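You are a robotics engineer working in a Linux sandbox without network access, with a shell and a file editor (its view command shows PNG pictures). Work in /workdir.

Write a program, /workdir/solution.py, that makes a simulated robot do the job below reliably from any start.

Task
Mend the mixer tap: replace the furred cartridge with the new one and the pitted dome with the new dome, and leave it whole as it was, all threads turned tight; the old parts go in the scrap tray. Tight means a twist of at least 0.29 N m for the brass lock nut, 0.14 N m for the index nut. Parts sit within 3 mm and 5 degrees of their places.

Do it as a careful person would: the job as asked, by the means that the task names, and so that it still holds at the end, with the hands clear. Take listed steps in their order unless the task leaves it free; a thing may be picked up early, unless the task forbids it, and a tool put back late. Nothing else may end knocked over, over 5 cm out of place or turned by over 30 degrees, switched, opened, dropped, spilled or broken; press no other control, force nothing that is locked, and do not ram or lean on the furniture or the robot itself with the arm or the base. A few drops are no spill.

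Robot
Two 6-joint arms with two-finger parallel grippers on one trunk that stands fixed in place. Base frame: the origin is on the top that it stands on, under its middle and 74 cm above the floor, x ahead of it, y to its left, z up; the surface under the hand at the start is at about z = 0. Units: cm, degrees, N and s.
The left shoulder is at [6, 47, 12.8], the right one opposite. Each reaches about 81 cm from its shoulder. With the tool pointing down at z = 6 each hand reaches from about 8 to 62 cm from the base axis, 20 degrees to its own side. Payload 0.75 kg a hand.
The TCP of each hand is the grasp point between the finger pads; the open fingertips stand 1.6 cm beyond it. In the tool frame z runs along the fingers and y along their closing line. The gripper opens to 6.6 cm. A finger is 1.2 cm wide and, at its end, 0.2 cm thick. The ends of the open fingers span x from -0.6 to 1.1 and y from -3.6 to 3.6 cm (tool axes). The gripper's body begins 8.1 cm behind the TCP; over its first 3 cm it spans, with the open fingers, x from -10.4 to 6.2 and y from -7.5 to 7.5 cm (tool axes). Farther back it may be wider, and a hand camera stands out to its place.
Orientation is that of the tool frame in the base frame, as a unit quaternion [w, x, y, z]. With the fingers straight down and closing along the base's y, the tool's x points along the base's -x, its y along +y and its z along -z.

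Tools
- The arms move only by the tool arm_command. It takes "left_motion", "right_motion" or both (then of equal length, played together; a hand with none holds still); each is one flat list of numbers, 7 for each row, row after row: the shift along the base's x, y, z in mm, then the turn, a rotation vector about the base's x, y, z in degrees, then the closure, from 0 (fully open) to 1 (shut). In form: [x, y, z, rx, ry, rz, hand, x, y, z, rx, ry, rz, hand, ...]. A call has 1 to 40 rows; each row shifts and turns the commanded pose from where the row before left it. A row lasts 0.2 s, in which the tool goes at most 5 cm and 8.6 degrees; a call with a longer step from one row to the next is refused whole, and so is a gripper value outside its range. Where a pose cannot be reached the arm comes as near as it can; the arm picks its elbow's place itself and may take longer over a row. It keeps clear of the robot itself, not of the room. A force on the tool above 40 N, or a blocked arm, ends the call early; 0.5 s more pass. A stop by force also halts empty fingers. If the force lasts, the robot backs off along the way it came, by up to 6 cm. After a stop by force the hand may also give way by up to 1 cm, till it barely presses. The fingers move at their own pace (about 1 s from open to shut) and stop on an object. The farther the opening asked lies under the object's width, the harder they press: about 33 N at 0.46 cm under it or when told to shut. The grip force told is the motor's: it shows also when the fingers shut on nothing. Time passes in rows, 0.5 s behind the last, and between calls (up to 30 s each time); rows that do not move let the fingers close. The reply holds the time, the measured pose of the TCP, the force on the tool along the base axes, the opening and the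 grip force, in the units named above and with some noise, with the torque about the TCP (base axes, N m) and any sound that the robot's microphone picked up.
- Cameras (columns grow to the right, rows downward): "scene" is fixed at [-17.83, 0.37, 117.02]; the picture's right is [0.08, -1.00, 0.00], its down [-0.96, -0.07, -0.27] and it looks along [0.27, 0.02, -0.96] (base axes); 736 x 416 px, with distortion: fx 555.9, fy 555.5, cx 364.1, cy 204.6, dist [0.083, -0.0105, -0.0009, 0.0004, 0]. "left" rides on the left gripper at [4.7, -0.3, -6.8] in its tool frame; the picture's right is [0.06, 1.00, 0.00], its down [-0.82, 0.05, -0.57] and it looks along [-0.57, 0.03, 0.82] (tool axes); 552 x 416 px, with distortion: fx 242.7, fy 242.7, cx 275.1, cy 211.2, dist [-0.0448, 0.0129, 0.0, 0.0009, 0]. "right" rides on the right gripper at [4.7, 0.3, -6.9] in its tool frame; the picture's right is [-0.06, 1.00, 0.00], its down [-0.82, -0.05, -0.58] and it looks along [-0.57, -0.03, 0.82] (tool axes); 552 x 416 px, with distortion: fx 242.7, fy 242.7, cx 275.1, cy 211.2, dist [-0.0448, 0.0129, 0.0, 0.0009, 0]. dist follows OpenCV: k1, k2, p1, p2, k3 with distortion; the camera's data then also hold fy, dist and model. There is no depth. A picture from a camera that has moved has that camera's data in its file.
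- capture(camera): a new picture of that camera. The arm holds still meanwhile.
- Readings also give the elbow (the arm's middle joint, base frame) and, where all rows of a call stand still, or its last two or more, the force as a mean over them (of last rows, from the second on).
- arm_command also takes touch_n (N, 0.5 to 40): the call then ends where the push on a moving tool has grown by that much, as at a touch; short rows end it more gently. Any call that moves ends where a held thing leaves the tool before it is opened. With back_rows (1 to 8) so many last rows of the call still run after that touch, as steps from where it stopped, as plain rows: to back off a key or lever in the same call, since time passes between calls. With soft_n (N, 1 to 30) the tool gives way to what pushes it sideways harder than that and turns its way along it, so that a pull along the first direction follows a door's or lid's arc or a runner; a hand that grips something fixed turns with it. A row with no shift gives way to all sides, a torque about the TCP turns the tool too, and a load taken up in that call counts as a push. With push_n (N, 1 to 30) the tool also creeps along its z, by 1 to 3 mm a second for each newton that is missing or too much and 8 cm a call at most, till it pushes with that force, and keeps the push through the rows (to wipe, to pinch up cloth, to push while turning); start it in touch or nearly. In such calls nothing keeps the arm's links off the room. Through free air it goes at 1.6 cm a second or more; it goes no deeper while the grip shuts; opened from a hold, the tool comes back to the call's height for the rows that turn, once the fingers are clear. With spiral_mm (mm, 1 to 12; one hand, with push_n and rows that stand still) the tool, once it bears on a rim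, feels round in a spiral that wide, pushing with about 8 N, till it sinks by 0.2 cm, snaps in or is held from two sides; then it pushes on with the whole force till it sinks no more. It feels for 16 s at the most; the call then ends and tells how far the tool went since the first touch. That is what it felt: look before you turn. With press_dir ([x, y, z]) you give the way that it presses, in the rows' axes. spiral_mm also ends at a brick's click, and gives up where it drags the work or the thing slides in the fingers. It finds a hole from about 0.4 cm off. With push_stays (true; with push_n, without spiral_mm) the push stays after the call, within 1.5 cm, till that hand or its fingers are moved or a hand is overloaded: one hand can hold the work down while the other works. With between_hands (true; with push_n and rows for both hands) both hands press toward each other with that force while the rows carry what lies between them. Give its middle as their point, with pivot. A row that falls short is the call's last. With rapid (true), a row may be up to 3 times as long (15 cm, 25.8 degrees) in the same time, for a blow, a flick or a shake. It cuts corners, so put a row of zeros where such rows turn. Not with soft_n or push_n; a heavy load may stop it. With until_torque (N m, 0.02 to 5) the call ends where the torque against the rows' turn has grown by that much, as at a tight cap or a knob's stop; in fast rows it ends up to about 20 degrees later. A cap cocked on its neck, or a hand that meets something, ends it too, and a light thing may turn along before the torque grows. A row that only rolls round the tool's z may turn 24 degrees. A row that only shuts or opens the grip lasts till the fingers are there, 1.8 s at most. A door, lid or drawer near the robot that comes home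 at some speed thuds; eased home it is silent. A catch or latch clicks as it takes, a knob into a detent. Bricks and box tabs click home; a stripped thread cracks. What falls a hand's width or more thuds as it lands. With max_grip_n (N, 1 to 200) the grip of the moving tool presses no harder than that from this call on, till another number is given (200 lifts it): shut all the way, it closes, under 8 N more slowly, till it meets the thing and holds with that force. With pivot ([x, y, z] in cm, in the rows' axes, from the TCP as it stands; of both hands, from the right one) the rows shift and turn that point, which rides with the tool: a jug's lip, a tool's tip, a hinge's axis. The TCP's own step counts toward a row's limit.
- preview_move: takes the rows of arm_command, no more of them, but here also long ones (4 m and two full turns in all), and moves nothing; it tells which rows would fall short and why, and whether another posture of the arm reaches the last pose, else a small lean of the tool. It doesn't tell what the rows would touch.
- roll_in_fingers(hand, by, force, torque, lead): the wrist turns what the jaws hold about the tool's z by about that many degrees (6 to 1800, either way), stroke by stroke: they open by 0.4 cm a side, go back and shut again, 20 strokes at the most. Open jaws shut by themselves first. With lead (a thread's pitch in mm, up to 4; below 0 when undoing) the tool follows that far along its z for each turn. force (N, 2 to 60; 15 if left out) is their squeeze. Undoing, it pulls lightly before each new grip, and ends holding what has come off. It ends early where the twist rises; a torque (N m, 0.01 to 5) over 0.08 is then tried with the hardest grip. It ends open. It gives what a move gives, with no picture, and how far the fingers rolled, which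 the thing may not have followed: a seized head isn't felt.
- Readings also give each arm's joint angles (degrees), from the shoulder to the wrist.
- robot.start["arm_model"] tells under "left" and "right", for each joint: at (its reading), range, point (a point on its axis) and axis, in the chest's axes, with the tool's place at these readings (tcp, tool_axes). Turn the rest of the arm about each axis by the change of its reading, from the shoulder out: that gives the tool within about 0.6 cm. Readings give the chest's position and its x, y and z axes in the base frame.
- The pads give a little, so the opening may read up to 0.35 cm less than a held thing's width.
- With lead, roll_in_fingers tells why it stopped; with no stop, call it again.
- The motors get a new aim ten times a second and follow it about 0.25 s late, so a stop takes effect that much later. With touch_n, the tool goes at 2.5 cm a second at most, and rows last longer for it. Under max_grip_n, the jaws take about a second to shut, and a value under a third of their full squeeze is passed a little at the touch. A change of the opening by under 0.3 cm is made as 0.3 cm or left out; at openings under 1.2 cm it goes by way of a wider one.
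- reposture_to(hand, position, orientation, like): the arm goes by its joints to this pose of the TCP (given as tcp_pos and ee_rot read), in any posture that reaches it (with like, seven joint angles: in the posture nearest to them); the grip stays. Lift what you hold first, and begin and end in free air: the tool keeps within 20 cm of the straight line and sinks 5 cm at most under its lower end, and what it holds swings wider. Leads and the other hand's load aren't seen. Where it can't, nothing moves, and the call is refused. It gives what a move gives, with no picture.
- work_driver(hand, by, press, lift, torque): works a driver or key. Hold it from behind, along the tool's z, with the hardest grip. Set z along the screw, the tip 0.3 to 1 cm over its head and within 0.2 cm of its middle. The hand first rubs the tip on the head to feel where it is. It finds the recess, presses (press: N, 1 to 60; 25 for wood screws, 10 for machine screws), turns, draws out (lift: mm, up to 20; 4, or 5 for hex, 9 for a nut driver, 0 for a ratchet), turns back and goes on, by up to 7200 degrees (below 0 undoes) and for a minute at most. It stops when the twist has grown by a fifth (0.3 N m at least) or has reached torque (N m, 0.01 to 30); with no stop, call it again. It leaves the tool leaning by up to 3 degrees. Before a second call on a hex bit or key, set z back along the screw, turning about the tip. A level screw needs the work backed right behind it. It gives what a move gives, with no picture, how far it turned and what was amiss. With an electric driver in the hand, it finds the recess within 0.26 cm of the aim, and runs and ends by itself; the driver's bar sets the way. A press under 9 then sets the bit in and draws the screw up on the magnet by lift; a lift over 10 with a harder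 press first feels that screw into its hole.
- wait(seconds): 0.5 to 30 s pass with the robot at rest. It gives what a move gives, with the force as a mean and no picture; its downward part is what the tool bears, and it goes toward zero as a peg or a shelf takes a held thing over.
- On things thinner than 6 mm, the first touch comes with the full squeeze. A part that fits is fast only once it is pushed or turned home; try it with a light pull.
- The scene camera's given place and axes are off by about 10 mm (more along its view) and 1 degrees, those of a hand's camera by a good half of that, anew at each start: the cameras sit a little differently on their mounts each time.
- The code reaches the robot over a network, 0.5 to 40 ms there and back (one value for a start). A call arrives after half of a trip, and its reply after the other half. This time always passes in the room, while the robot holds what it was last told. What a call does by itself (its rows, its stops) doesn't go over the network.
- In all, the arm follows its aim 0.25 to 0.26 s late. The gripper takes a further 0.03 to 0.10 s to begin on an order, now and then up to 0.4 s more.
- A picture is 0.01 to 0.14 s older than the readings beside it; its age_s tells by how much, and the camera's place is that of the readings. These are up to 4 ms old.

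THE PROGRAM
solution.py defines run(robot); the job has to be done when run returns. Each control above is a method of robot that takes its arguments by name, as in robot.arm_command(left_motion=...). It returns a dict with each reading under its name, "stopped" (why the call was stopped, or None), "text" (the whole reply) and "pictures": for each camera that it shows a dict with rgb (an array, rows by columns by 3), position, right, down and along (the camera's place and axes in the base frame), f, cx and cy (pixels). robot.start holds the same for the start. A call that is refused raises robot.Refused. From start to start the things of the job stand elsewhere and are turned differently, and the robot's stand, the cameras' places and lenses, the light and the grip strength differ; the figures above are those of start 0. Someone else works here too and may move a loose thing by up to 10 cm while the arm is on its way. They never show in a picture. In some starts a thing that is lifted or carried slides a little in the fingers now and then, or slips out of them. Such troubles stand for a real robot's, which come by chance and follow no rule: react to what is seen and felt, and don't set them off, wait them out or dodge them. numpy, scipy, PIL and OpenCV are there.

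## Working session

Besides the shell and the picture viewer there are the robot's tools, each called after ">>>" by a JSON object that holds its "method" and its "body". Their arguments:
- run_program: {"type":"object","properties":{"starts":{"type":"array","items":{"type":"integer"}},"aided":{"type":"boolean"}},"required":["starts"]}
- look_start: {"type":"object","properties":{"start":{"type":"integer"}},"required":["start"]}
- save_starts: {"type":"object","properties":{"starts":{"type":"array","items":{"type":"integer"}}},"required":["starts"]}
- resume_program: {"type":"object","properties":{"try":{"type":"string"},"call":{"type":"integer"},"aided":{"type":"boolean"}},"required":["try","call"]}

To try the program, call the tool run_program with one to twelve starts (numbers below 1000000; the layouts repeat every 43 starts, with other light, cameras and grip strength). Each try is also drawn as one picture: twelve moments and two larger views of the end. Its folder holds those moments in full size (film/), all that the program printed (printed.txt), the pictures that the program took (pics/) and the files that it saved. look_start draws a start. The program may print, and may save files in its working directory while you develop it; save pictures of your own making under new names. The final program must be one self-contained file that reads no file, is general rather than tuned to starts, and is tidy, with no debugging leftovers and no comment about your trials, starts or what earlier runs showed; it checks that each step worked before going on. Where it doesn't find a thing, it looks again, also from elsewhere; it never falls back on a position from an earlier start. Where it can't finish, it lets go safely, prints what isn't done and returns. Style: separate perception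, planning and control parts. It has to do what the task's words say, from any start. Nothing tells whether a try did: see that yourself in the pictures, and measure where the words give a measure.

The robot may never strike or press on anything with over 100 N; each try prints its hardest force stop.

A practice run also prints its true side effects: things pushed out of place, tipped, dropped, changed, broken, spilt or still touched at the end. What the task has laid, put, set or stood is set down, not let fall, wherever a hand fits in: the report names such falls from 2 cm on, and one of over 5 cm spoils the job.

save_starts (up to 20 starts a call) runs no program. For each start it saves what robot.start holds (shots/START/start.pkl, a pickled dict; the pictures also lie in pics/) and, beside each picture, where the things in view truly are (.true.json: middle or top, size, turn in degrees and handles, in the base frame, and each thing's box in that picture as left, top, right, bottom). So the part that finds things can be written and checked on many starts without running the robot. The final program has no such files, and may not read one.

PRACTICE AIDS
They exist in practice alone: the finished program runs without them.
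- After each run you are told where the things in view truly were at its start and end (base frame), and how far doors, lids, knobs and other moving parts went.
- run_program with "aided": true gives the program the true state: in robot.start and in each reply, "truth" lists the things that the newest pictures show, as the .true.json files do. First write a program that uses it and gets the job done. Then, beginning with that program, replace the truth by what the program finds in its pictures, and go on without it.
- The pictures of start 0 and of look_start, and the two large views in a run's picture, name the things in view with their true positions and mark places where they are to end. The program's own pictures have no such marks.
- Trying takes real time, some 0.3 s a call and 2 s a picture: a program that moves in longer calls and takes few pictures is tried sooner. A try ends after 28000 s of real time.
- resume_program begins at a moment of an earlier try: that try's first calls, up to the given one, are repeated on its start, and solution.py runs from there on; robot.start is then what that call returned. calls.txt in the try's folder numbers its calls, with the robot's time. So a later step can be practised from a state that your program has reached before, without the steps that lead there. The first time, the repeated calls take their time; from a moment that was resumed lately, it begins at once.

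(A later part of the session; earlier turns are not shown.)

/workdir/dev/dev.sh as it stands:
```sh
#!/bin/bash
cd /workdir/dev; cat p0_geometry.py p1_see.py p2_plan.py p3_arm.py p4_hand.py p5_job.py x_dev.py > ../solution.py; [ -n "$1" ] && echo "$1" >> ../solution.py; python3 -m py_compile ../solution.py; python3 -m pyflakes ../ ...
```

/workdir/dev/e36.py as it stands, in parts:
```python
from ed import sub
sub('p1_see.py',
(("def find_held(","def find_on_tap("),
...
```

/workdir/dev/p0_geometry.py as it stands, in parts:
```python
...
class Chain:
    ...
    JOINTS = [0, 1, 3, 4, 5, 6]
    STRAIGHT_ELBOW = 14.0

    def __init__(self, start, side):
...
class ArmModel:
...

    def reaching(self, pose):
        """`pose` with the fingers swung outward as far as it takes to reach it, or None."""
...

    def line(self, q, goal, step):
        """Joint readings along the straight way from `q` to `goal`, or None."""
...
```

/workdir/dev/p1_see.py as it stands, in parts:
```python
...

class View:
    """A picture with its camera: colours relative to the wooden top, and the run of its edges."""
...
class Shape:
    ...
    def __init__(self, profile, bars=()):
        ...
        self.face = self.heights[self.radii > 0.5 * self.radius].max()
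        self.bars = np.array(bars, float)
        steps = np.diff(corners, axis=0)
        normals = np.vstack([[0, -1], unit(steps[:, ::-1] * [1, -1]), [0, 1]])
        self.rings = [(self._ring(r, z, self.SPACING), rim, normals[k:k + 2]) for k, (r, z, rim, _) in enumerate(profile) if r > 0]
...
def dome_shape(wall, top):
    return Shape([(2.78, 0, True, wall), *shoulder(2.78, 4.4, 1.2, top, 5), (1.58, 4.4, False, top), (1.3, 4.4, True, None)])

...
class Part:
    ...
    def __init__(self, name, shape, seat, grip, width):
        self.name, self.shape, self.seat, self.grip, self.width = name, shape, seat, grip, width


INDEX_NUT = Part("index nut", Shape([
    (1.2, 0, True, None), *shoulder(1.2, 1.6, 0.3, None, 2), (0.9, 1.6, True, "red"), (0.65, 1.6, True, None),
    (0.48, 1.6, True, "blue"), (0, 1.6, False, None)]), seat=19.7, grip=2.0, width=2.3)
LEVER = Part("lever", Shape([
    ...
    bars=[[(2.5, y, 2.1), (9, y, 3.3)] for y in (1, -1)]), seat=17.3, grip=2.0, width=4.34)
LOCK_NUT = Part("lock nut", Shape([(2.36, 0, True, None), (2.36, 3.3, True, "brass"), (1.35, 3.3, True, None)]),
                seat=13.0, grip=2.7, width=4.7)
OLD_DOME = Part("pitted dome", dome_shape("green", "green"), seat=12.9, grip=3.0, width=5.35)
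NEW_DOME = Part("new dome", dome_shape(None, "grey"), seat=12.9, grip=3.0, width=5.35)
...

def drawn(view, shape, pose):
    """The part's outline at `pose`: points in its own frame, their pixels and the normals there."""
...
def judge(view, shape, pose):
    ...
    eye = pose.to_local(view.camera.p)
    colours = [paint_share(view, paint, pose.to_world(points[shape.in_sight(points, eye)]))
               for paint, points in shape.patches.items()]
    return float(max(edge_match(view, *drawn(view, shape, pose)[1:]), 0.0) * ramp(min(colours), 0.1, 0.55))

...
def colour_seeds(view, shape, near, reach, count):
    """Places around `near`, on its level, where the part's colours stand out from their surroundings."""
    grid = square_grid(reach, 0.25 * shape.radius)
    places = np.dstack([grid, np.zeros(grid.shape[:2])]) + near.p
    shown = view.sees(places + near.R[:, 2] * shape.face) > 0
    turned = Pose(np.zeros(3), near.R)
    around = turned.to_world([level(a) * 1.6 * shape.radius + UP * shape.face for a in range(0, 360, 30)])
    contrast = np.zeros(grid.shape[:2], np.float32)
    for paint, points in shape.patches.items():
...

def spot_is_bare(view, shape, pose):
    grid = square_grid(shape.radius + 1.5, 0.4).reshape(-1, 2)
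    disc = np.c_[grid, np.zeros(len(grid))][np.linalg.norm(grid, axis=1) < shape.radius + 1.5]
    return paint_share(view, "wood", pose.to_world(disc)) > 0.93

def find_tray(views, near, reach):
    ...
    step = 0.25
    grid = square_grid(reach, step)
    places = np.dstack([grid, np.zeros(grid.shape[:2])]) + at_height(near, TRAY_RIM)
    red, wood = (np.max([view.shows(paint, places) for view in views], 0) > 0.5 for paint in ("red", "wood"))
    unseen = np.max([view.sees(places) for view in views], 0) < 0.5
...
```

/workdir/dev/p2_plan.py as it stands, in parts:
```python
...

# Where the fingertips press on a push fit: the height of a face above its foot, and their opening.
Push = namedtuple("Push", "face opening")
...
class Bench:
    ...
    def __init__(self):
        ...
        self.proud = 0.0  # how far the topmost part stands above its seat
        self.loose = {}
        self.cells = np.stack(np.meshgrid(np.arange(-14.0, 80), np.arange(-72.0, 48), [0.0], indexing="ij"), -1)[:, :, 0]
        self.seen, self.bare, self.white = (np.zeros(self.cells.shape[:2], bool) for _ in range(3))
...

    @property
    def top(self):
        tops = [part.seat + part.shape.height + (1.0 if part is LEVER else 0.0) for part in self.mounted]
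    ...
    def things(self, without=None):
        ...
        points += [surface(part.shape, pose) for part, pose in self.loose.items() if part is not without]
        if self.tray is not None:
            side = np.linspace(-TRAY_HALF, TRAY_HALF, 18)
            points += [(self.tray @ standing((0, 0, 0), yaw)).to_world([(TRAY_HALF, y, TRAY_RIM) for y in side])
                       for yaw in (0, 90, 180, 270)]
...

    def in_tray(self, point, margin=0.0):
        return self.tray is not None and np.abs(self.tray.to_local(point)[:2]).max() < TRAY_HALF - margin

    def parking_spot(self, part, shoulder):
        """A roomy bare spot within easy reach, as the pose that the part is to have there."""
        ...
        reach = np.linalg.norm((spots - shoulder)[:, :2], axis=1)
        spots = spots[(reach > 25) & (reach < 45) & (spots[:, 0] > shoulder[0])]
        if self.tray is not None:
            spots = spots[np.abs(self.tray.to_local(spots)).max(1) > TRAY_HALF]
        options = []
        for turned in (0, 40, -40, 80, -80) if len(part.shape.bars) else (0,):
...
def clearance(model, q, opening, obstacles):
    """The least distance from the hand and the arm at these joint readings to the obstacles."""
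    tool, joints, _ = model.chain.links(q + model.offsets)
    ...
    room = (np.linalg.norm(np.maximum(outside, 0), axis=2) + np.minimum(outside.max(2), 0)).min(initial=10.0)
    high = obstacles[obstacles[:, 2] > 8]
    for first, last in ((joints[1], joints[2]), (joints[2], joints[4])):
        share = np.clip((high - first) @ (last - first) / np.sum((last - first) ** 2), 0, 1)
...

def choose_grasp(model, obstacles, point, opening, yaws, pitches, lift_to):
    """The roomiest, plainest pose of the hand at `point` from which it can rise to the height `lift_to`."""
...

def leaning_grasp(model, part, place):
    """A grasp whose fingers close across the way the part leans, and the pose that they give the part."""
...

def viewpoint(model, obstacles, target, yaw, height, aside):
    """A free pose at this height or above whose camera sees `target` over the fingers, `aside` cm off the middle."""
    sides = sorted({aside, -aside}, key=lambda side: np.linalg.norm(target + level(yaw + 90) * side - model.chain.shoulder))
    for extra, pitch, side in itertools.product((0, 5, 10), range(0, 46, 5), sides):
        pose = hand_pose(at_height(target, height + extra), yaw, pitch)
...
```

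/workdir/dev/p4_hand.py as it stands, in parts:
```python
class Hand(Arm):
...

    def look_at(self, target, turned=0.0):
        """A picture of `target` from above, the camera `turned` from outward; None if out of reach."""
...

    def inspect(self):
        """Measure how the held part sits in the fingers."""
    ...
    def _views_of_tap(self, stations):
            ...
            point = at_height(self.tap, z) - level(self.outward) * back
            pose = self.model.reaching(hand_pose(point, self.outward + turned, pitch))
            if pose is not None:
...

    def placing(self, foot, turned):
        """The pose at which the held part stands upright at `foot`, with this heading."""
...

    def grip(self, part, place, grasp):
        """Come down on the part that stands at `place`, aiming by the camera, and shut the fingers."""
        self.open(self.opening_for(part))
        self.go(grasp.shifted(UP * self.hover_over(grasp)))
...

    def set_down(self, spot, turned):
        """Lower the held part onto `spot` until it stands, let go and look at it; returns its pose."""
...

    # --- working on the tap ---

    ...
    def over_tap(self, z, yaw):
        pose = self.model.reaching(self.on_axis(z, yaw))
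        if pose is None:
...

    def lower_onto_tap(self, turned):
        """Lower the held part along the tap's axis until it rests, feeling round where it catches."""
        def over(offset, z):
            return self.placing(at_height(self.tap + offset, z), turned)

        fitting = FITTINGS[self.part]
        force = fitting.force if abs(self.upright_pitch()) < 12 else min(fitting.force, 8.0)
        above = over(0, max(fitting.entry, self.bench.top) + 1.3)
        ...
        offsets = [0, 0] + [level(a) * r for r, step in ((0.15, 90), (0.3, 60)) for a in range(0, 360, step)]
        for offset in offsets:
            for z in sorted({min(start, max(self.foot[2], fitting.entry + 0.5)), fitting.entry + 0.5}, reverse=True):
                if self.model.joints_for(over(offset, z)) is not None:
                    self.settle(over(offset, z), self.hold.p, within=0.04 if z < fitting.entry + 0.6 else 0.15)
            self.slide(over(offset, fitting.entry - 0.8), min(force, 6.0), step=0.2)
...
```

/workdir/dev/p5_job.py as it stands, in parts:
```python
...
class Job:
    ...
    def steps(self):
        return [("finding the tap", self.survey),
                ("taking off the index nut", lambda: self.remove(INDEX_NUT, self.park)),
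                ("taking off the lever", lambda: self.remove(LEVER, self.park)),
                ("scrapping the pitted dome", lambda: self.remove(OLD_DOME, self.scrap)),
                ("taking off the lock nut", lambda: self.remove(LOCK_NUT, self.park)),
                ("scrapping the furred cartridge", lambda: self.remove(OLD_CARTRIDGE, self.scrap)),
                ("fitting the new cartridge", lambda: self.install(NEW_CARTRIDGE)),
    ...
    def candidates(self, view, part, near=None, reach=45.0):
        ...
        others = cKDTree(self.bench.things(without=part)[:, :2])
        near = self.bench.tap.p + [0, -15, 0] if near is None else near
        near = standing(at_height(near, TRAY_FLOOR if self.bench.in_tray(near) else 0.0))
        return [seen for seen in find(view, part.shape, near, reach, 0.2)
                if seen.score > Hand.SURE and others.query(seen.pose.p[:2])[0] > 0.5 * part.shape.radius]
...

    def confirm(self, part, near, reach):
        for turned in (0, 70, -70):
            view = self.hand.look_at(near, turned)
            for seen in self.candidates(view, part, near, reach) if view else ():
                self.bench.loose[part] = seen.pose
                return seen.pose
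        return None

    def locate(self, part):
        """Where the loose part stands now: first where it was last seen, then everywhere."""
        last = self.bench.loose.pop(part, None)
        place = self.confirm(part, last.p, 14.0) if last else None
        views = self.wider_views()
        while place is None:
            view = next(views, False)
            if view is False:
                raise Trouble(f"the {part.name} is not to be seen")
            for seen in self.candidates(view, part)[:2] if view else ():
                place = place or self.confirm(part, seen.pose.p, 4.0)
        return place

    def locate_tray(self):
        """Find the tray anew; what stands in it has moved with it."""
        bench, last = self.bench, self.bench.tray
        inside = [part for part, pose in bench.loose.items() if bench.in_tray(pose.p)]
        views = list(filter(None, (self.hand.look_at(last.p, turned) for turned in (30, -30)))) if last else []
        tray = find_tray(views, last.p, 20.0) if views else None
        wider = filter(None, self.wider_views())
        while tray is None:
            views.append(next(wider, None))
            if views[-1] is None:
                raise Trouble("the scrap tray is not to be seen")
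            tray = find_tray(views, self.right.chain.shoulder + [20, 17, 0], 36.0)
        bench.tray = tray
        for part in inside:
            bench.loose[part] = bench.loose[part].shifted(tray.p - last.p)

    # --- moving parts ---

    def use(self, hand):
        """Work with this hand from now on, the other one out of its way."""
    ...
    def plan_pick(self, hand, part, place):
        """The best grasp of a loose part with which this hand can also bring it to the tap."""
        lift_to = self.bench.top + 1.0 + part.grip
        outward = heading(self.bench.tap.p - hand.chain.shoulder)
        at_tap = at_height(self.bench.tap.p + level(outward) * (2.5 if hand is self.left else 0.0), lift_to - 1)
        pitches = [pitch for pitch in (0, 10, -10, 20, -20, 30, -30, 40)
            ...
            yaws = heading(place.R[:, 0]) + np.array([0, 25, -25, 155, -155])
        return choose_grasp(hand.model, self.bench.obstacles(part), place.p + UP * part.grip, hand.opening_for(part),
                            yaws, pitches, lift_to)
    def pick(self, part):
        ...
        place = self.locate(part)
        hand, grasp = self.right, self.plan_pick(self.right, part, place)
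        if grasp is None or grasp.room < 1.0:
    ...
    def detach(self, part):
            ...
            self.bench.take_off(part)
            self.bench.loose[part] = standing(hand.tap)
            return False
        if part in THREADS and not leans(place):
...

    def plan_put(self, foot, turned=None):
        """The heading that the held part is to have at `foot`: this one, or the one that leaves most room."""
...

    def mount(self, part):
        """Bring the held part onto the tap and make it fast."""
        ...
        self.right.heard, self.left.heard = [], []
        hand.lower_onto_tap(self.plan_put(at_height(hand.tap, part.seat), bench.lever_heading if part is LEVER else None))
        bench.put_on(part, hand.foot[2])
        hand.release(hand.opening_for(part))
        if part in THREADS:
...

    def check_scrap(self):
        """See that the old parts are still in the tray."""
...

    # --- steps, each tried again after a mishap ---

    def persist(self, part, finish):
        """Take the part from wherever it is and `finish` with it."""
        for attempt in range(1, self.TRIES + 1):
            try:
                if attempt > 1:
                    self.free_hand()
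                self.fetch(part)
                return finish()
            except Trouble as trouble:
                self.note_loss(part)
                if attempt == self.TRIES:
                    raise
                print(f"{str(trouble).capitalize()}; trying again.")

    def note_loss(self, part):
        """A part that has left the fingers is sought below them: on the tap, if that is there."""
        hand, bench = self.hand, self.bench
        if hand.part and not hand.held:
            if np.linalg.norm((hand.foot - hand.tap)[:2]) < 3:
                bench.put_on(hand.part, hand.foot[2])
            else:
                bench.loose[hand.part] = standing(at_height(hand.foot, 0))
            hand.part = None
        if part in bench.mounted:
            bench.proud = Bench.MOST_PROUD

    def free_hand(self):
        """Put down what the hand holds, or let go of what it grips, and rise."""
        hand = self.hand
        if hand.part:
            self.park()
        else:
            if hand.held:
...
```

View /workdir/dev/view/b.png

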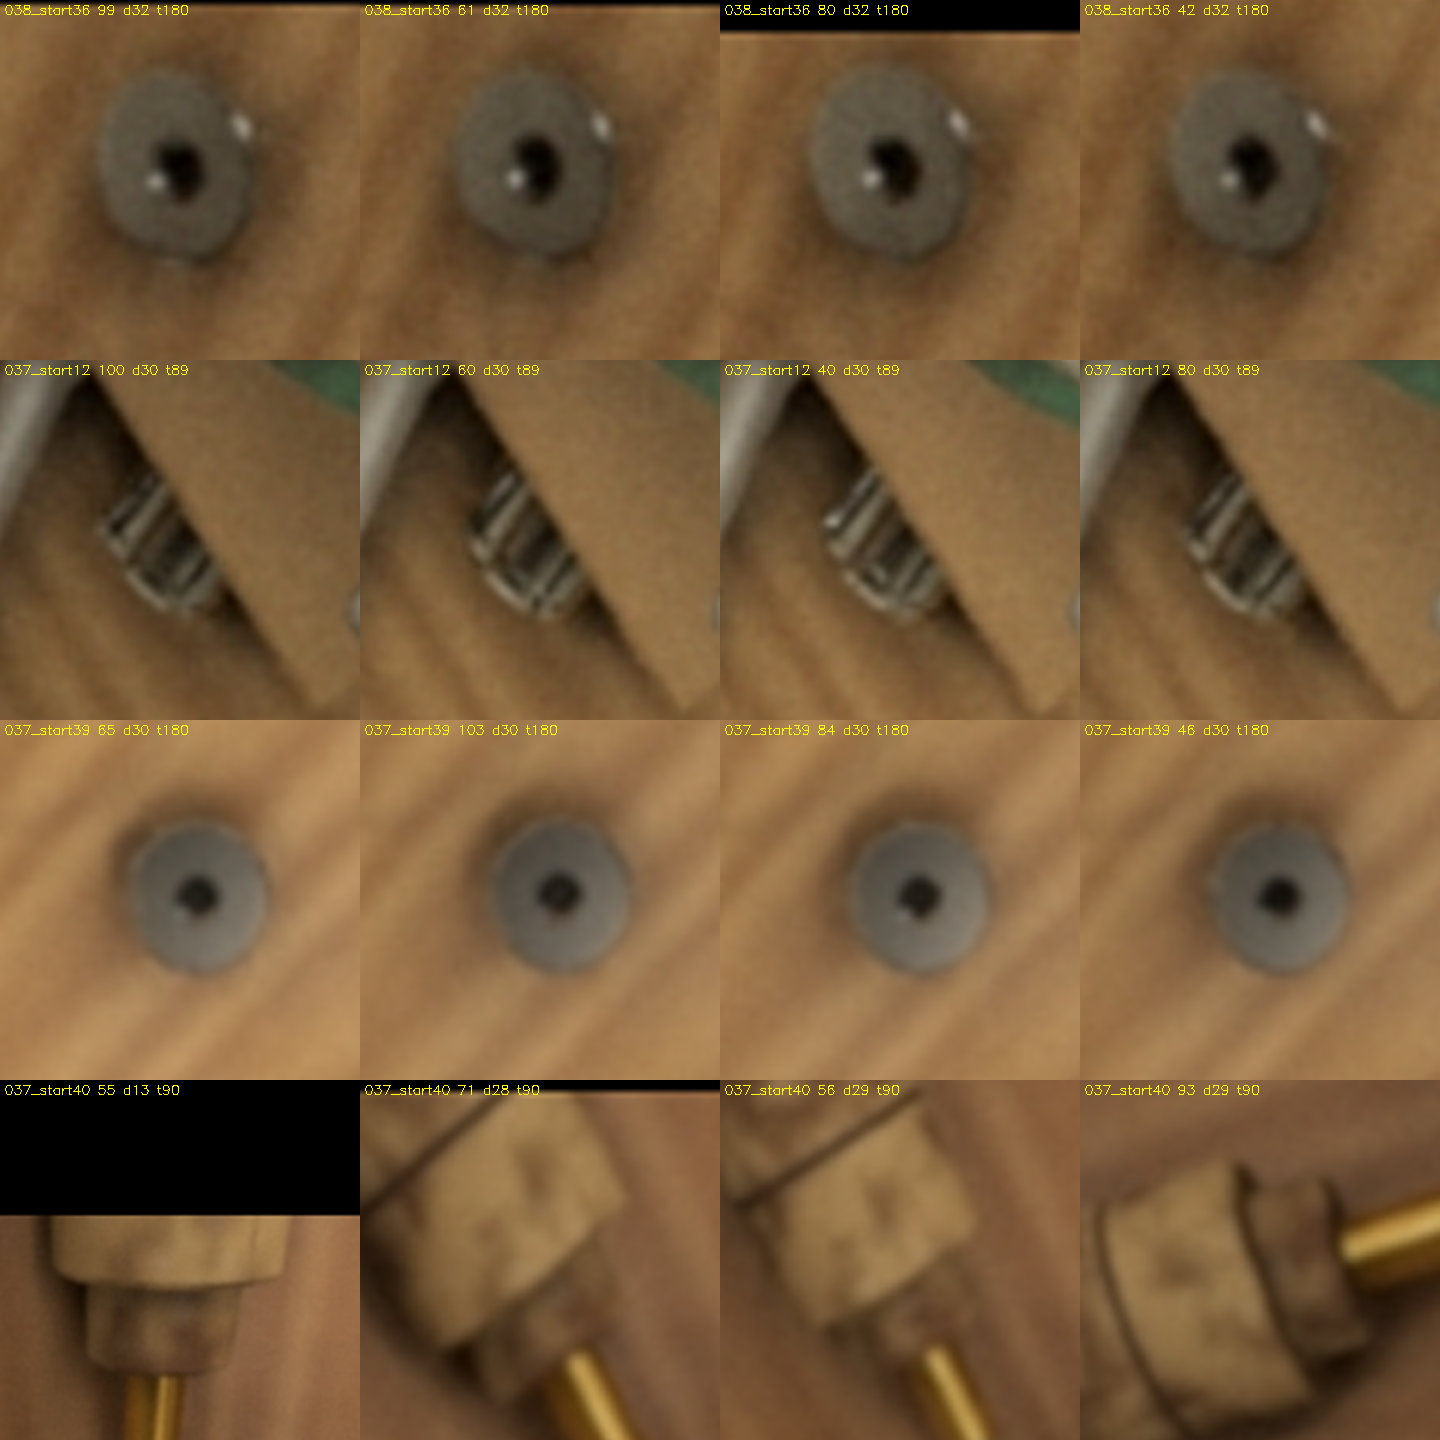

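```bash
cd /workdir/dev && mkdir -p ../dev_bak38 && cp p*.py x_dev.py ../dev_bak38/ && cat > e39.py <<'EOF'
from ed import sub
sub('p0_geometry.py',
(('    def reaching(self, pose):','    def line('),'''    def reaching(self, pose, bend=0.0):
        """`pose` with the fingers swung outward as far as it takes to reach it, or None.

        If that can be done, the elbow is to be bent by at least `bend` there."""
        axis = level(heading(pose.p - self.chain.shoulder) - 90)
        reached = None
        for lean in range(0, 51, 5):
            option = Pose(pose.p, turn(axis * lean) @ pose.R)
            q = self.joints_for(option)
            if q is not None and q[2] >= bend:
                return option
            if q is not None:
                reached = reached or option
        return reached

'''),
('    STRAIGHT_ELBOW = 14.0\n','    STRAIGHT_ELBOW, BENT_ELBOW = 14.0, 26.0\n'))

sub('p1_see.py',
('''    return Shape([(2.78, 0, True, wall), *shoulder(2.78, 4.4, 1.2, top, 5), (1.58, 4.4, False, top), (1.3, 4.4, True, None)])''',
'''    return Shape([(2.55, 0, True, None), (2.78, 0, True, wall), *shoulder(2.78, 4.4, 1.2, top, 5),
                  (1.58, 4.4, False, top), (1.3, 4.4, True, None)])'''),
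('''    (1.2, 0, True, None), *shoulder(1.2, 1.6, 0.3, None, 2), (0.9, 1.6, True, "red"), (0.65, 1.6, True, None),
    (0.48, 1.6, True, "blue"), (0, 1.6, False, None)])''',
'''    (0.3, 0, True, None), (1.2, 0, True, None), *shoulder(1.2, 1.6, 0.3, None, 2), (0.9, 1.6, True, "red"),
    (0.65, 1.6, True, None), (0.48, 1.6, True, "blue"), (0, 1.6, False, None)])'''),
('''LOCK_NUT = Part("lock nut", Shape([(2.36, 0, True, None), (2.36, 3.3, True, "brass"), (1.35, 3.3, True, None)]),
                seat=13.0, grip=2.7, width=4.7)''',
'''LOCK_NUT = Part("lock nut", Shape([
    (2.0, 0, True, None), (2.36, 0, True, None), (2.36, 3.3, True, "brass"), (1.35, 3.3, True, None)]),
    seat=13.0, grip=2.7, width=4.7)'''),
('''def drawn(view''','''def resting(shape, spot, attitude):
    """The pose of a part that rests on an end or on its side, with its middle over `spot`."""
    axis = attitude[:, 2]
    height = shape.radius if abs(axis[2]) < 0.5 else shape.height / 2
    return Pose(spot + UP * height - axis * shape.height / 2, attitude)


def drawn(view'''),
('''    colours = [paint_share(view, paint, pose.to_world(points[shape.in_sight(points, eye)]))
               for paint, points in shape.patches.items()]
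    return float(max(edge_match(view, *drawn(view, shape, pose)[1:]), 0.0) * ramp(min(colours), 0.1, 0.55))''',
'''    shown = {paint: points[shape.in_sight(points, eye)] for paint, points in shape.patches.items()}
    colour = min((paint_share(view, paint, pose.to_world(points)) for paint, points in shown.items() if len(points)),
                 default=1.0)
    return float(max(edge_match(view, *drawn(view, shape, pose)[1:]), 0.0) * ramp(colour, 0.1, 0.55))'''),
(('def find_leaning(','def spot_is_bare'),'''def best_fit(views, shape, poses, shifts, spread):
    """The best sighting in all views together, from trying each of these poses with each of these shifts."""
    options = []
    for pose in poses:
        matches = 0.0
        for view in views:
            points, _, normals = (some[::3] for some in drawn(view, shape, pose))
            matches += edge_match(view, view.pixels(pose.to_world(points) + shifts[:, None]), normals)
        options.append((matches.max(), pose.shifted(shifts[matches.argmax()])))
    sightings = []
    for _, pose in sorted(options, key=lambda option: -option[0])[:6]:
        pose = spin(views, shape, pose) if len(shape.bars) else pose
        for _ in range(2):
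            pose = refine(views, shape, pose, pose, spread)
        sightings.append(Sighting(pose, np.mean([judge(view, shape, pose) for view in views])))
    return max(sightings, key=lambda sighting: sighting.score)


def find_leaning(views, shape, seat, rise):
    """The best sighting of a part that may lean on the tap, at most `rise` above its seat."""
    step = shape.angle_step
    tilts = [(x, y, 0) for x, y in square_grid(5 * step, step).reshape(-1, 2) if np.hypot(x, y) < 5.1 * step]
    shifts = np.vstack([level_grid(1.0, 0.2).reshape(-1, 3) + UP * z for z in np.arange(0, rise, 0.2)])
    return best_fit(views, shape, [Pose(seat.p, turn(tilt) @ seat.R) for tilt in tilts], shifts,
                    [0.5, 0.5, 0.5, step, step, 5 if len(shape.bars) else 0])


def find_fallen(views, shape, spot):
    """The best sighting of a round part that covers `spot`: upright, on its side or upside down."""
    shifts = level_grid(max(shape.radius, shape.height / 2) + 0.6, 0.2).reshape(-1, 3)
    sightings = []
    for tip in (0, 90, 180):
        yaws = np.arange(0, 360, shape.angle_step) if tip == 90 else [0]
        poses = [resting(shape, spot, turn(UP * yaw) @ turn([0, tip, 0])) for yaw in yaws]
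        sightings.append(best_fit(views, shape, poses, shifts, [0.5, 0.5, 0.2, 0, 0, 5 if tip == 90 else 0]))
    return max(sightings, key=lambda sighting: sighting.score + (0.0 if leans(sighting.pose) else 0.1))


def find_covered(views, shape, near, reach):
    """The middles and areas of the patches where all views show something as high as the part over wood or tray."""
    step = 0.3
    places = level_grid(reach, step) + at_height(near, shape.radius)
    seen = np.sum([view.sees(places) > 0.9 for view in views], 0) >= 2
    free = np.max([view.shows(paint, places) for view in views for paint in ("wood", "red")], 0) > 0.5
    return places, seen & ~free


'''),
('''class View:''','''def level_grid(reach, step):
    return np.pad(square_grid(reach, step), ((0, 0), (0, 0), (0, 1)))


class View:'''),
('''    grid = square_grid(reach, 0.25 * shape.radius)
    places = np.dstack([grid, np.zeros(grid.shape[:2])]) + near.p
''','''    places = level_grid(reach, 0.25 * shape.radius) + near.p
'''),
('contrast = np.zeros(grid.shape[:2], np.float32)','contrast = np.zeros(places.shape[:2], np.float32)'),
('''    grid = square_grid(shape.radius + 1.5, 0.4).reshape(-1, 2)
    disc = np.c_[grid, np.zeros(len(grid))][np.linalg.norm(grid, axis=1) < shape.radius + 1.5]
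''','''    grid = level_grid(shape.radius + 1.5, 0.4)
    disc = grid[np.linalg.norm(grid, axis=2) < shape.radius + 1.5]
'''),
('''    grid = square_grid(reach, step)
    places = np.dstack([grid, np.zeros(grid.shape[:2])]) + at_height(near, TRAY_RIM)
''','''    places = level_grid(reach, step) + at_height(near, TRAY_RIM)
'''),
('''        self.bars = np.array(bars, float)
''','''        self.bars = np.array(bars, float)
        self.angle_step = min(45.0 / max(self.height, 2 * self.radius), 10.0)  # fine enough for a search
'''),
)
EOF
python3 e39.py; python3 - <<'EOF'
import pickle,numpy as np
d=pickle.load(open('/workdir/runs/036_start24/meta.pkl','rb'))
print(d['start']['arm_model']['right']['range'])
EOF
```

```text
[[-175.0, 175.0], [-104.0, 70.0], [0.0, 0.0], [2.0, 178.0], [-175.0, 175.0], [-105.0, 126.0], [-175.0, 175.0]]
```

```bash
cd /workdir/dev && for f in p0_geometry.py p1_see.py p2_plan.py p3_arm.py p4_hand.py p5_job.py; do echo $f $(diff ../dev_bak38/$f $f | grep -c '^[<>]'); done; grep -n "def best_fit\|def find_fallen\|def find_covered\|def resting\|def level_grid\|BENT_ELBOW" p*.py
```

```text
p0_geometry.py 19
p1_see.py 85
p2_plan.py 0
p3_arm.py 0
p4_hand.py 0
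p5_job.py 0
p0_geometry.py:101:    STRAIGHT_ELBOW, BENT_ELBOW = 14.0, 26.0
p1_see.py:27:def level_grid(reach, step):
p1_see.py:210:def resting(shape, spot, attitude):
p1_see.py:369:def best_fit(views, shape, poses, shifts, spread):
p1_see.py:396:def find_fallen(views, shape, spot):
p1_see.py:407:def find_covered(views, shape, near, reach):
```

```bash
cd /workdir/dev && cat > e40.py <<'EOF'
from ed import sub
sub('p1_see.py',
(('def find_covered(','def spot_is_bare'),'''def find_covered(views, vacant, height):
    """The middles of the patches among the `vacant` places where all views show something at this height."""
    step = 0.3
    low, high = vacant.min(0), vacant.max(0)
    places = level_grid((high - low).max() / 2, step) + at_height((low + high) / 2, height)
    seen = np.sum([view.sees(places) > 0.9 for view in views], 0) >= 2
    free = np.max([view.shows(paint, places) for view in views for paint in ("wood", "red")], 0) > 0.5
    covered = seen & ~free & (cKDTree(vacant[:, :2]).query(places[..., :2])[0] < 0.75)
    count, labels = cv2.connectedComponents(covered.astype(np.uint8))
    patches = [places[labels == label] for label in range(1, count)]
    return [patch.mean(0) for patch in patches if len(patch) * step ** 2 > 0.5]


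'''))

sub('p2_plan.py',
('''        self.loose = {}
''','''        self.loose, self.fallen = {}, set()  # a fallen part may lie any way up
'''),
('''    def parking_spot(''','''    def ground(self, point):
        """The point of the top, or of the tray's floor, below this one."""
        return at_height(point, TRAY_FLOOR if self.in_tray(point) else 0.0)

    def vacant(self, part):
        """The cells of the top and of the tray on which nothing but this part is known to be."""
        cells = self.cells[self.bare | self.in_tray(self.cells)]
        return cells[cKDTree(self.things(part)[:, :2]).query(cells[:, :2])[0] > 1.2]

    def parking_spot('''),
('''        return self.tray is not None and np.abs(self.tray.to_local(point)[:2]).max() < TRAY_HALF - margin''',
'''        if self.tray is None:
            return np.zeros(np.shape(points)[:-1], bool)
        return np.abs(self.tray.to_local(points)[..., :2]).max(-1) < TRAY_HALF - margin'''),
('def in_tray(self, point, margin','def in_tray(self, points, margin'),
('''        if self.tray is not None:
            known |= np.abs(self.tray.to_local(self.cells)).max(2) < TRAY_HALF
        covered = (self.seen & ~self.bare & ~known).astype(np.uint8)''',
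'''        covered = (self.seen & ~self.bare & ~known & ~self.in_tray(self.cells)).astype(np.uint8)'''),
('''        spots = spots[(reach > 25) & (reach < 45) & (spots[:, 0] > shoulder[0])]
        if self.tray is not None:
            spots = spots[np.abs(self.tray.to_local(spots)).max(1) > TRAY_HALF]
''','''        spots = spots[(reach > 25) & (reach < 45) & (spots[:, 0] > shoulder[0]) & ~self.in_tray(spots)]
'''),
('''    high = obstacles[obstacles[:, 2] > 8]
''','''    body = [corner for x0, x1, _, y, z0, z1 in boxes[4:] for corner in itertools.product((x0, x1), (-y, y), (z0, z1))]
    room = min(room, tool.to_world(body)[:, 2].min())
    high = obstacles[obstacles[:, 2] > 8]
'''),
('readings to the obstacles."""','readings to the obstacles and the top."""'),
(('def choose_grasp(','def leaning_grasp'),'''def choose_grasp(model, obstacles, poses, opening, rise):
    """The roomiest, plainest of these poses of the hand from which it can rise by so much; or None."""
    def fuss(pose):
        slant = np.degrees(np.arccos(min(-pose.R[2, 2], 1.0)))
        return 0.025 * slant + 0.002 * abs(wrap(yaw_of(pose) - heading(pose.p - model.chain.shoulder)))

    best = None
    for pose in sorted(poses, key=fuss):
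        if best and best.cost < fuss(pose) - 2.5:
            break
        q = model.joints_for(pose)
        if q is None or abs(q[5]) > 165 or model.joints_for(pose.shifted(UP * rise)) is None:
            continue
        room = clearance(model, q, opening, obstacles)
        cost = fuss(pose) - min(room, 2.5) + 2 * max(0.0, 1.2 - room)
        if best is None or cost < best.cost:
            best = Grasp(pose, room, cost)
    return best


def fallen_grasp(model, obstacles, part, place, pitches):
    """A free grasp, at one of these pitches, of a part that lies on its side or upside down; or None.

    Fingers that slant toward the part's foot can tip it up by a quarter turn."""
    axis = place.R[:, 2]
    contact = place.to_world(UP * (part.grip - 1.0))
    contact[2] = max(contact[2], 1.25)
    yaws = [heading(-axis)] if abs(axis[2]) < 0.5 else range(0, 360, 15)
    poses = [hand_pose(contact, yaw + (180 if pitch < 0 else 0), pitch) @ Pose(np.array([-0.25, 0, -1]), np.eye(3))
             for yaw in yaws for pitch in pitches]
    grasp = choose_grasp(model, obstacles, poses, part.opening, 5.0)
    return grasp if grasp and grasp.room > 0.2 else None


def upright_pitch(hold):
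    """The pitch of the hand at which a part that it holds this way stands upright."""
    return float(np.degrees(np.arctan2(-hold.R[0, 2], -hold.R[2, 2])))


def resting_poses(part, hold, spot, yaws):
    """Poses of a held part on `spot`, as nearly upright as the hand can bring it."""
    tip = min((0, 90, -90, 180), key=lambda angle: max(abs(wrap(upright_pitch(hold) + angle - 7)), 55))
    return [resting(part.shape, spot, turn(UP * yaw) @ turn(-hold.R[1] * tip)) for yaw in yaws]


'''),
('def viewpoint(model, obstacles, target, yaw, height, aside):','def viewpoint(model, obstacles, target, yaw, slant, height, aside):'),
('''    for extra, pitch, side in itertools.product((0, 5, 10), range(0, 46, 5), sides):''',
'''    pitches = sorted(range(0, 46, 5), key=lambda pitch: abs(pitch - slant))
    for extra, pitch, side in itertools.product((0, 5, 10), pitches, sides):'''),
('''# Where the fingertips press''','''# Pitches of the hand at a fallen part: those from which it can tip the part up, and those that only move it.
TIPPING, MOVING = (50, -40), (0, -1, 20, -20)

# Where the fingertips press'''),
)
sub('p1_see.py',('''        self.name, self.shape, self.seat, self.grip, self.width = name, shape, seat, grip, width
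''','''        self.name, self.shape, self.seat, self.grip, self.width = name, shape, seat, grip, width
        self.opening = min(MAX_OPENING, width + 1.7)
'''))

sub('p4_hand.py',
(('    def look_at(','    def inspect('),'''    def look_at(self, target, turned=0.0, height=None):
        """A picture of `target`, the camera `turned` from outward: from above, or aslant from this height."""
        slant, height = (20, height) if height else (0, max(self.carry_height, 24.0))
        pose = viewpoint(self.model, self.bench.obstacles(), target, heading(target - self.chain.shoulder) + turned,
                         slant, height, 14.0 if self.part else 0.0)
        if pose is None:
            return None
        self.go(pose)
        return self.look()

    def look_round(self, target, turns, height=None):
        return list(filter(None, (self.look_at(target, turned, height) for turned in turns)))

    def measure(self, part, near, reach):
        """The pose, in a new picture, of a part that rests about as at `near`; or None."""
        view = self.look()
        if leans(near):
            shifts = level_grid(reach / 2, 0.15).reshape(-1, 3)
            sightings = [best_fit([view], part.shape, [near], shifts, [0.5, 0.5, 0.1, 0, 0, 0])]
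        else:
            sightings = find(view, part.shape, near, reach, count=3)
        return sightings[0].pose if sightings and sightings[0].score > self.SURE else None

    def see_on_tap(self, part):
        """The pose of the tap's topmost part, or None. One picture will do only where the part shows
        near its seat and is expected there; else it is seen from three sides."""
        seat, rise, views = self.bench.seat(part, self.tap), Bench.MOST_PROUD + 0.5, []
        for turned in (None, 70, -70):
            if turned is not None:
                self.go(self.over_tap(max(self.pose.p[2], self.bench.top + 2.6), self.outward + turned))
            views.append(self.look())
            if self.bench.proud < 1.0:
                sighting = find_on_tap(views[-1], part.shape, seat, rise)
                if sighting.score > self.SURE and sighting.pose.p[2] < part.seat + 0.8:
                    return sighting.pose
        sighting = find_leaning(views, part.shape, seat, rise)
        return sighting.pose if sighting.score > self.SURE else None

'''),
('self.model.reaching(hand_pose(point, self.outward + turned, pitch))','self.model.reaching(hand_pose(point, self.outward + turned, pitch), Chain.BENT_ELBOW)'),
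('self.model.reaching(self.on_axis(z, yaw))','self.model.reaching(self.on_axis(z, yaw), Chain.BENT_ELBOW)'),
(('    def placing(','    def grip(self'),'''    def placing(self, place, rise=0.0):
        """The pose of the hand at which the held part is so far above `place`."""
        return place.shifted(UP * rise) @ self.hold.inverse()

    # --- picking up and setting down ---

'''),
('self.opening_for(part)','part.opening'),
('''        self.bench.loose.pop(part, None)
''','''        self.bench.loose.pop(part, None)
        self.bench.fallen.discard(part)
'''),
(('    def set_down(','    # --- working on the tap'),'''    def let_go(self):
        """Lower whatever the fingers hold until it rests, and open them."""
        if self.held:
            self.slide(self.pose.shifted(-UP * (self.foot[2] + 1.0 if self.part else 2.0)), 3.0, step=0.4)
        self.release(max(self.width + 1.2, 4.0))

    def set_down(self, place):
        """Lower the held part until it rests at `place`, let go and see that it stands."""
        part, bench = self.part, self.bench
        self.go(self.placing(place, 3.5))
        self.inspect()
        self.settle(self.placing(place, 1.2), self.hold.p, within=0.12)
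        self.slide(self.placing(place, -1.0), 3.0, step=0.2)
        if self.foot[2] - place.p[2] > 1.6:
            raise Trouble(f"the {part.name} meets something before it stands")
        place = bench.loose[part] = Pose(at_height(self.foot, place.p[2]), place.R)
        bench.fallen.add(part)
        self.release(part.width + 1.2)
        self.glide(self.pose.shifted(UP * self.HOVER), step=0.8)
        if not leans(place):
            seen = self.measure(part, place, 2.0)
            if seen is None:
                raise Trouble(f"the {part.name} doesn't stand where it was put")
            bench.loose[part] = Pose(at_height(seen.p, place.p[2]), seen.R)
            bench.fallen.discard(part)

'''),
('def lower_onto_tap(self, turned):','def lower_onto_tap(self, attitude):'),
('return self.placing(at_height(self.tap + offset, z), turned)','return self.placing(Pose(at_height(self.tap + offset, z), attitude))'),
('abs(self.upright_pitch())','abs(upright_pitch(self.hold))'),
('''        for offset in offsets:
''','''        for offset in offsets:
            if self.hold.inverse().p[2] < self.part.grip - 0.7:
                raise Trouble(f"the {self.part.name} sits too deep in the fingers")
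'''),
)

sub('p5_job.py',
('lambda: self.remove(INDEX_NUT, self.park)','lambda: self.remove(INDEX_NUT)'),
('lambda: self.remove(LEVER, self.park)','lambda: self.remove(LEVER)'),
('lambda: self.remove(LOCK_NUT, self.park)','lambda: self.remove(LOCK_NUT)'),
('lambda: self.remove(OLD_DOME, self.scrap)','lambda: self.discard(OLD_DOME)'),
('lambda: self.remove(OLD_CARTRIDGE, self.scrap)','lambda: self.discard(OLD_CARTRIDGE)'),
('''        near = self.bench.tap.p + [0, -15, 0] if near is None else near
        near = standing(at_height(near, TRAY_FLOOR if self.bench.in_tray(near) else 0.0))
''','''        near = standing(self.bench.ground(self.bench.tap.p + [0, -15, 0] if near is None else near))
'''),
(('    def confirm(','    def locate_tray'),'''    def confirm(self, part, near, reach):
        for turned in (0, 70, -70):
            view = self.hand.look_at(near, turned)
            for seen in self.candidates(view, part, near, reach) if view else ():
                return seen.pose
        return None

    def seek_standing(self, part, last):
        """The pose of a part that stands near `last` or anywhere else; or None."""
        place = self.confirm(part, last.p, 14.0) if last else None
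        for view in filter(None, self.wider_views()) if place is None else ():
            for seen in self.candidates(view, part)[:2]:
                place = self.confirm(part, seen.pose.p, 4.0)
                if place:
                    return place
        return place

    def seek_fallen(self, part, last):
        """The pose of a round part that has come to rest, any way up, where the top used to be vacant; or None."""
        if part is LEVER:
            return None
        bench, shape = self.bench, part.shape
        near = bench.ground(last.to_world(UP * shape.height / 2) if last else bench.tap.p)
        views, tried = self.hand.look_round(near, (0, 70, -70)), []
        for more in ((), filter(None, self.wider_views())):
            views += more
            spots = find_covered(views, bench.vacant(part), shape.radius) if views else []
            for spot in sorted(map(bench.ground, spots), key=lambda spot: np.linalg.norm(spot - near))[:6]:
                if any(np.linalg.norm(spot - other) < 1.5 for other in tried):
                    continue
                tried.append(spot)
                close = self.hand.look_round(spot, (-100, 0, 100), shape.height + 6.0)
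                seen = find_fallen(close, shape, spot) if len(close) > 1 else None
                if seen and seen.score > Hand.SURE:
                    return seen.pose
        return None

    def locate(self, part):
        """Where the loose part is now."""
        last = self.bench.loose.get(part)
        searches = [self.seek_standing, self.seek_fallen]
        for seek in reversed(searches) if part in self.bench.fallen else searches:
            place = seek(part, last)
            if place:
                self.bench.loose[part] = place
                return place
        raise Trouble(f"the {part.name} is not to be seen")

'''),
('''        views = list(filter(None, (self.hand.look_at(last.p, turned) for turned in (30, -30)))) if last else []''',
'''        views = self.hand.look_round(last.p, (30, -30)) if last else []'''),
(('        return choose_grasp(hand.model, self.bench.obstacles(part), place.p','        hand, grasp = self.right'),
'''        poses = [hand_pose(place.p + UP * part.grip, yaw, pitch) for yaw in yaws for pitch in pitches]
        return choose_grasp(hand.model, self.bench.obstacles(part), poses, part.opening, self.bench.top + 1.0)

    def stand_up(self, part):
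        """Find the loose part and, if it has fallen over, tip it up by quarter turns; returns its pose."""
        hand = self.hand
        for _ in range(self.TRIES):
            place = self.locate(part)
            if not leans(place):
                return place
            obstacles = self.bench.obstacles(part)
            grasp = (fallen_grasp(hand.model, obstacles, part, place, TIPPING)
                     or fallen_grasp(hand.model, obstacles, part, place, MOVING))
            if grasp is None:
                break
            hand.grip(part, place, grasp.pose)
            hand.carry(part)
            self.park()
        raise Trouble(f"the {part.name} has fallen over and can't be stood up")

    def pick(self, part):
        """Find the loose part and take it, with the right hand unless the left has much more room."""
        self.use(self.right)
        place = self.stand_up(part)
'''),
('''        lift_to = self.bench.top + 1.0 + part.grip
''',''),
('level(outward) * (2.5 if hand is self.left else 0.0), lift_to - 1)','level(outward) * (2.5 if hand is self.left else 0.0), self.bench.top + part.grip)'),
('''            self.bench.loose[part] = standing(hand.tap)
''','''            self.bench.lose(part, hand.tap)
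'''),
(('    def plan_put(','    def mount('),'''    def plan_put(self, spot, turned=None, least_room=-np.inf):
        """The roomiest pose of the held part on `spot`, with this heading if one is given; or None.

        A part that can't be brought upright yet is laid so that it can be tipped up next."""
        hand, part, obstacles = self.hand, self.hand.part, self.bench.obstacles()
        places = resting_poses(part, hand.hold, spot, range(0, 360, 15) if turned is None else [turned])
        poses = [hand.placing(place) for place in places
                 if not leans(place) or fallen_grasp(hand.model, obstacles, part, place, TIPPING)]
        grasp = choose_grasp(hand.model, obstacles, poses, min(MAX_OPENING, part.width + 1.2), 3.5)
        return grasp.pose @ hand.hold if grasp and grasp.room > least_room else None

    def park(self):
        """Set the held part down on a bare spot."""
        hand, part, bench = self.hand, self.hand.part, self.bench
        for _ in range(2 * self.TRIES):
            spot = bench.parking_spot(part, hand.chain.shoulder)
            if spot is None:
                break
            bench.taken_spots.append(spot.p)
            place = self.plan_put(spot.p, heading(spot.R[:, 0]) if part is LEVER else None, least_room=0.3)
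            view = hand.look_at(spot.p) if place else None
            if view and spot_is_bare(view, part.shape, spot):
                hand.set_down(place)
                bench.taken_spots.pop()
                return
        raise Trouble(f"there is no room to put the {part.name} down")

    def scrap(self):
        """Set the held part down in the scrap tray."""
        bench, part = self.bench, self.hand.part
        self.locate_tray()
        place = self.plan_put(bench.tray_spot(part))
        if place is None:
            raise Trouble(f"the hand can't bring the {part.name} into the tray")
        self.hand.set_down(place)
        if not bench.in_tray(bench.loose[part].p, 0.7 * part.shape.radius):
            raise Trouble(f"the {part.name} is not in the tray")

    def scrapped(self, part):
        """Whether the part is seen in the scrap tray."""
        if part in self.bench.mounted:
            return False
        self.use(self.right)
        self.locate_tray()
        return self.bench.in_tray(self.locate(part).to_world(UP * part.shape.height / 2))

'''),
('''        hand.lower_onto_tap(self.plan_put(at_height(hand.tap, part.seat), bench.lever_heading if part is LEVER else None))
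''','''        place = self.plan_put(at_height(hand.tap, part.seat), bench.lever_heading if part is LEVER else None)
        if place is None or leans(place):
            raise Trouble(f"the hand can't bring the {part.name} onto the tap")
        hand.lower_onto_tap(place.R)
'''),
('hand.release(hand.opening_for(part))','hand.release(part.opening)'),
(('    def check_scrap(','    def note_loss('),'''    # --- steps, each tried again after a mishap ---

    def remove(self, part):
        self.persist(part, self.park)

    def discard(self, part):
        self.persist(part, self.scrap, done=self.scrapped)

    def install(self, part):
        self.persist(part, lambda: self.mount(part))

    def check_scrap(self):
        for part in (OLD_DOME, OLD_CARTRIDGE):
            self.discard(part)

    def persist(self, part, finish, done=None):
        """Unless it is `done` with, take the part from wherever it is and `finish` with it."""
        for attempt in range(1, self.TRIES + 1):
            try:
                if attempt > 1:
                    self.free_hand()
                if not (done and done(part)):
                    self.fetch(part)
                    finish()
                return
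            except Trouble as trouble:
                self.note_loss(part)
                if attempt == self.TRIES:
                    raise
                print(f"{str(trouble).capitalize()}; trying again.")

'''),
('''                bench.loose[hand.part] = standing(at_height(hand.foot, 0))
''','''                bench.lose(hand.part, hand.foot)
'''),
(('''        else:
            if hand.held:
                hand.slide(''','        above = Pose(at_height(hand.pose.p, max('),'''        else:
            hand.let_go()
'''),
(('    def remove(self, part, put_away)','def run(robot)'),'''    def stand_clear(self):
        for move in (self.free_hand, self.hand.let_go, self.hand.retreat):
            try:
                move()
            except Trouble as trouble:
                print(f"In bringing the hand clear: {trouble}.")


'''),
)
sub('p2_plan.py',('''    @property
    def top(self):''','''    def lose(self, part, point):
        self.loose[part] = standing(self.ground(point))
        self.fallen.add(part)

    @property
    def top(self):'''))

sub('x_dev.py',
("for n in('survey','remove',","for n in('survey','remove','discard','stand_up','seek_fallen','seek_standing',"),
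("for n in('plan_pick',)","for n in('plan_pick','plan_put')"),
("'pitch %.1f'%a[0].upright_pitch()","'pitch %.1f'%upright_pitch(a[0].hold)"),
("""    if isinstance(x,Pose): return '%s/%.0f'%(x.p,heading(x.R[:,0])) if x.R[2,2]>0 else '%s/y%.0f/t%.0f'%(x.p,yaw_of(x),np.degrees(np.arccos(min(1,-x.R[2,2]))))""",
"""    if isinstance(x,Pose): return '%s/%.0f'%(x.p,heading(x.R[:,0])) if x.R[2,2]>0.5 else '%s/side%.0f'%(x.p,heading(x.R[:,2])) if x.R[2,2]>-0.3 else '%s/y%.0f/t%.0f'%(x.p,yaw_of(x),np.degrees(np.arccos(min(1,-x.R[2,2]))))"""),
("above=s.placing(at_height(s.tap,max(FITTINGS[part].entry,s.bench.top)+1.3),turned)","above=s.placing(Pose(at_height(s.tap,max(FITTINGS[part].entry,s.bench.top)+1.3),turned))"),
("goal=s.placing(at_height(s.tap+off,z),turned)","goal=s.placing(Pose(at_height(s.tap+off,z),turned))"),
)
open('x_dev.py','a').write('''
def tmid(part): return [(t['centre'],t['tilt']) for t in DEV['truth'] or [] if part.name in t['name']]
_bf=best_fit
def best_fit(views,shape,poses,shifts,spread):
    r=_bf(views,shape,poses,shifts,spread); DEV.setdefault('bf',[]).append(r)
    for v in views: META.append(dict(kind='fit',pic=v.pic,shape=fmt(shape),cam=tuple(v.camera),res=[(tuple(r.pose),r.score)]))
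    return r
_ff=find_fallen
def find_fallen(views,shape,spot):
    DEV['bf']=[]; t=time.process_time(); r=_ff(views,shape,spot); part=next(p for p in ALLP if p.shape is shape)
    del META[-3*len(views):]
    for v in views: META.append(dict(kind='fallen',pic=v.pic,shape=fmt(shape),cam=tuple(v.camera),spot=spot,pics=[w.pic for w in views],res=[(tuple(r.pose),r.score)]))
    log('find_fallen',[v.pic for v in views],spot,fmt(r),'all',['%.2f'%s.score for s in DEV['bf']],'mid',r.pose.to_world(UP*shape.height/2),tmid(part),'%.0fs'%(time.process_time()-t)); return r
_fc=find_covered
def find_covered(views,vacant,height):
    r=_fc(views,vacant,height); META.append(dict(kind='covered',pic=-1,pics=[v.pic for v in views],vacant=vacant,height=height,res=[])); log('find_covered',[v.pic for v in views],[tuple(np.round(p[:2],1).tolist()) for p in r]); return r
_fg=fallen_grasp
def fallen_grasp(model,obstacles,part,place,pitches):
    r=_fg(model,obstacles,part,place,pitches)
    if 'plan_put' not in ''.join(x.name for x in traceback.extract_stack()): log('fallen_grasp',pitches,fmt(r))
    return r
def spill(job):
    """FALL={name:(tilt,height)}: let the part topple onto a bare spot, once."""
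    h=job.hand; part=h.part; done=DEV.setdefault('fell',set())
    if part.name not in globals().get('FALL',{}) or part in done: return
    done.add(part); tilt,z=FALL[part.name]; rng=np.random.default_rng(int(os.getcwd().split('start')[-1])*100+70+ALLP.index(part))
    spot=job.bench.parking_spot(part,h.chain.shoulder).p
    for _ in range(200):
        goal=hand_pose(spot+UP*(z+part.grip),rng.uniform(0,360),upright_pitch(h.hold)+tilt); q=h.model.joints_for(goal)
        if q is not None and abs(q[5])<160 and clearance(h.model,q,6.6,job.bench.obstacles())>1.5 and route(h.model,h.q,goal,h.carry_height,h.width,job.bench.obstacles()): break
    else: log('no spill pose'); return
    h.go(goal); log('SPILL',part.name,h.foot); h.open(min(6.6,part.width+1.4)); h.rest(8); raise Trouble('test drop')
for n in('park','scrap','mount'):
    def wrapn(f):
        def g(s,*a): spill(s); return f(s,*a)
        return g
    setattr(Job,n,wrapn(getattr(Job,n)))
''')
EOF
python3 e40.py && ./dev.sh 'FALL={"index nut":(70,3),"lock nut":(70,3),"pitted dome":(70,3),"furred cartridge":(50,2),"new cartridge":(50,2),"new dome":(70,3)}' && grep -n "opening_for\|upright_pitch()" p*.py x_dev.py
```

```text
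(no output)
```

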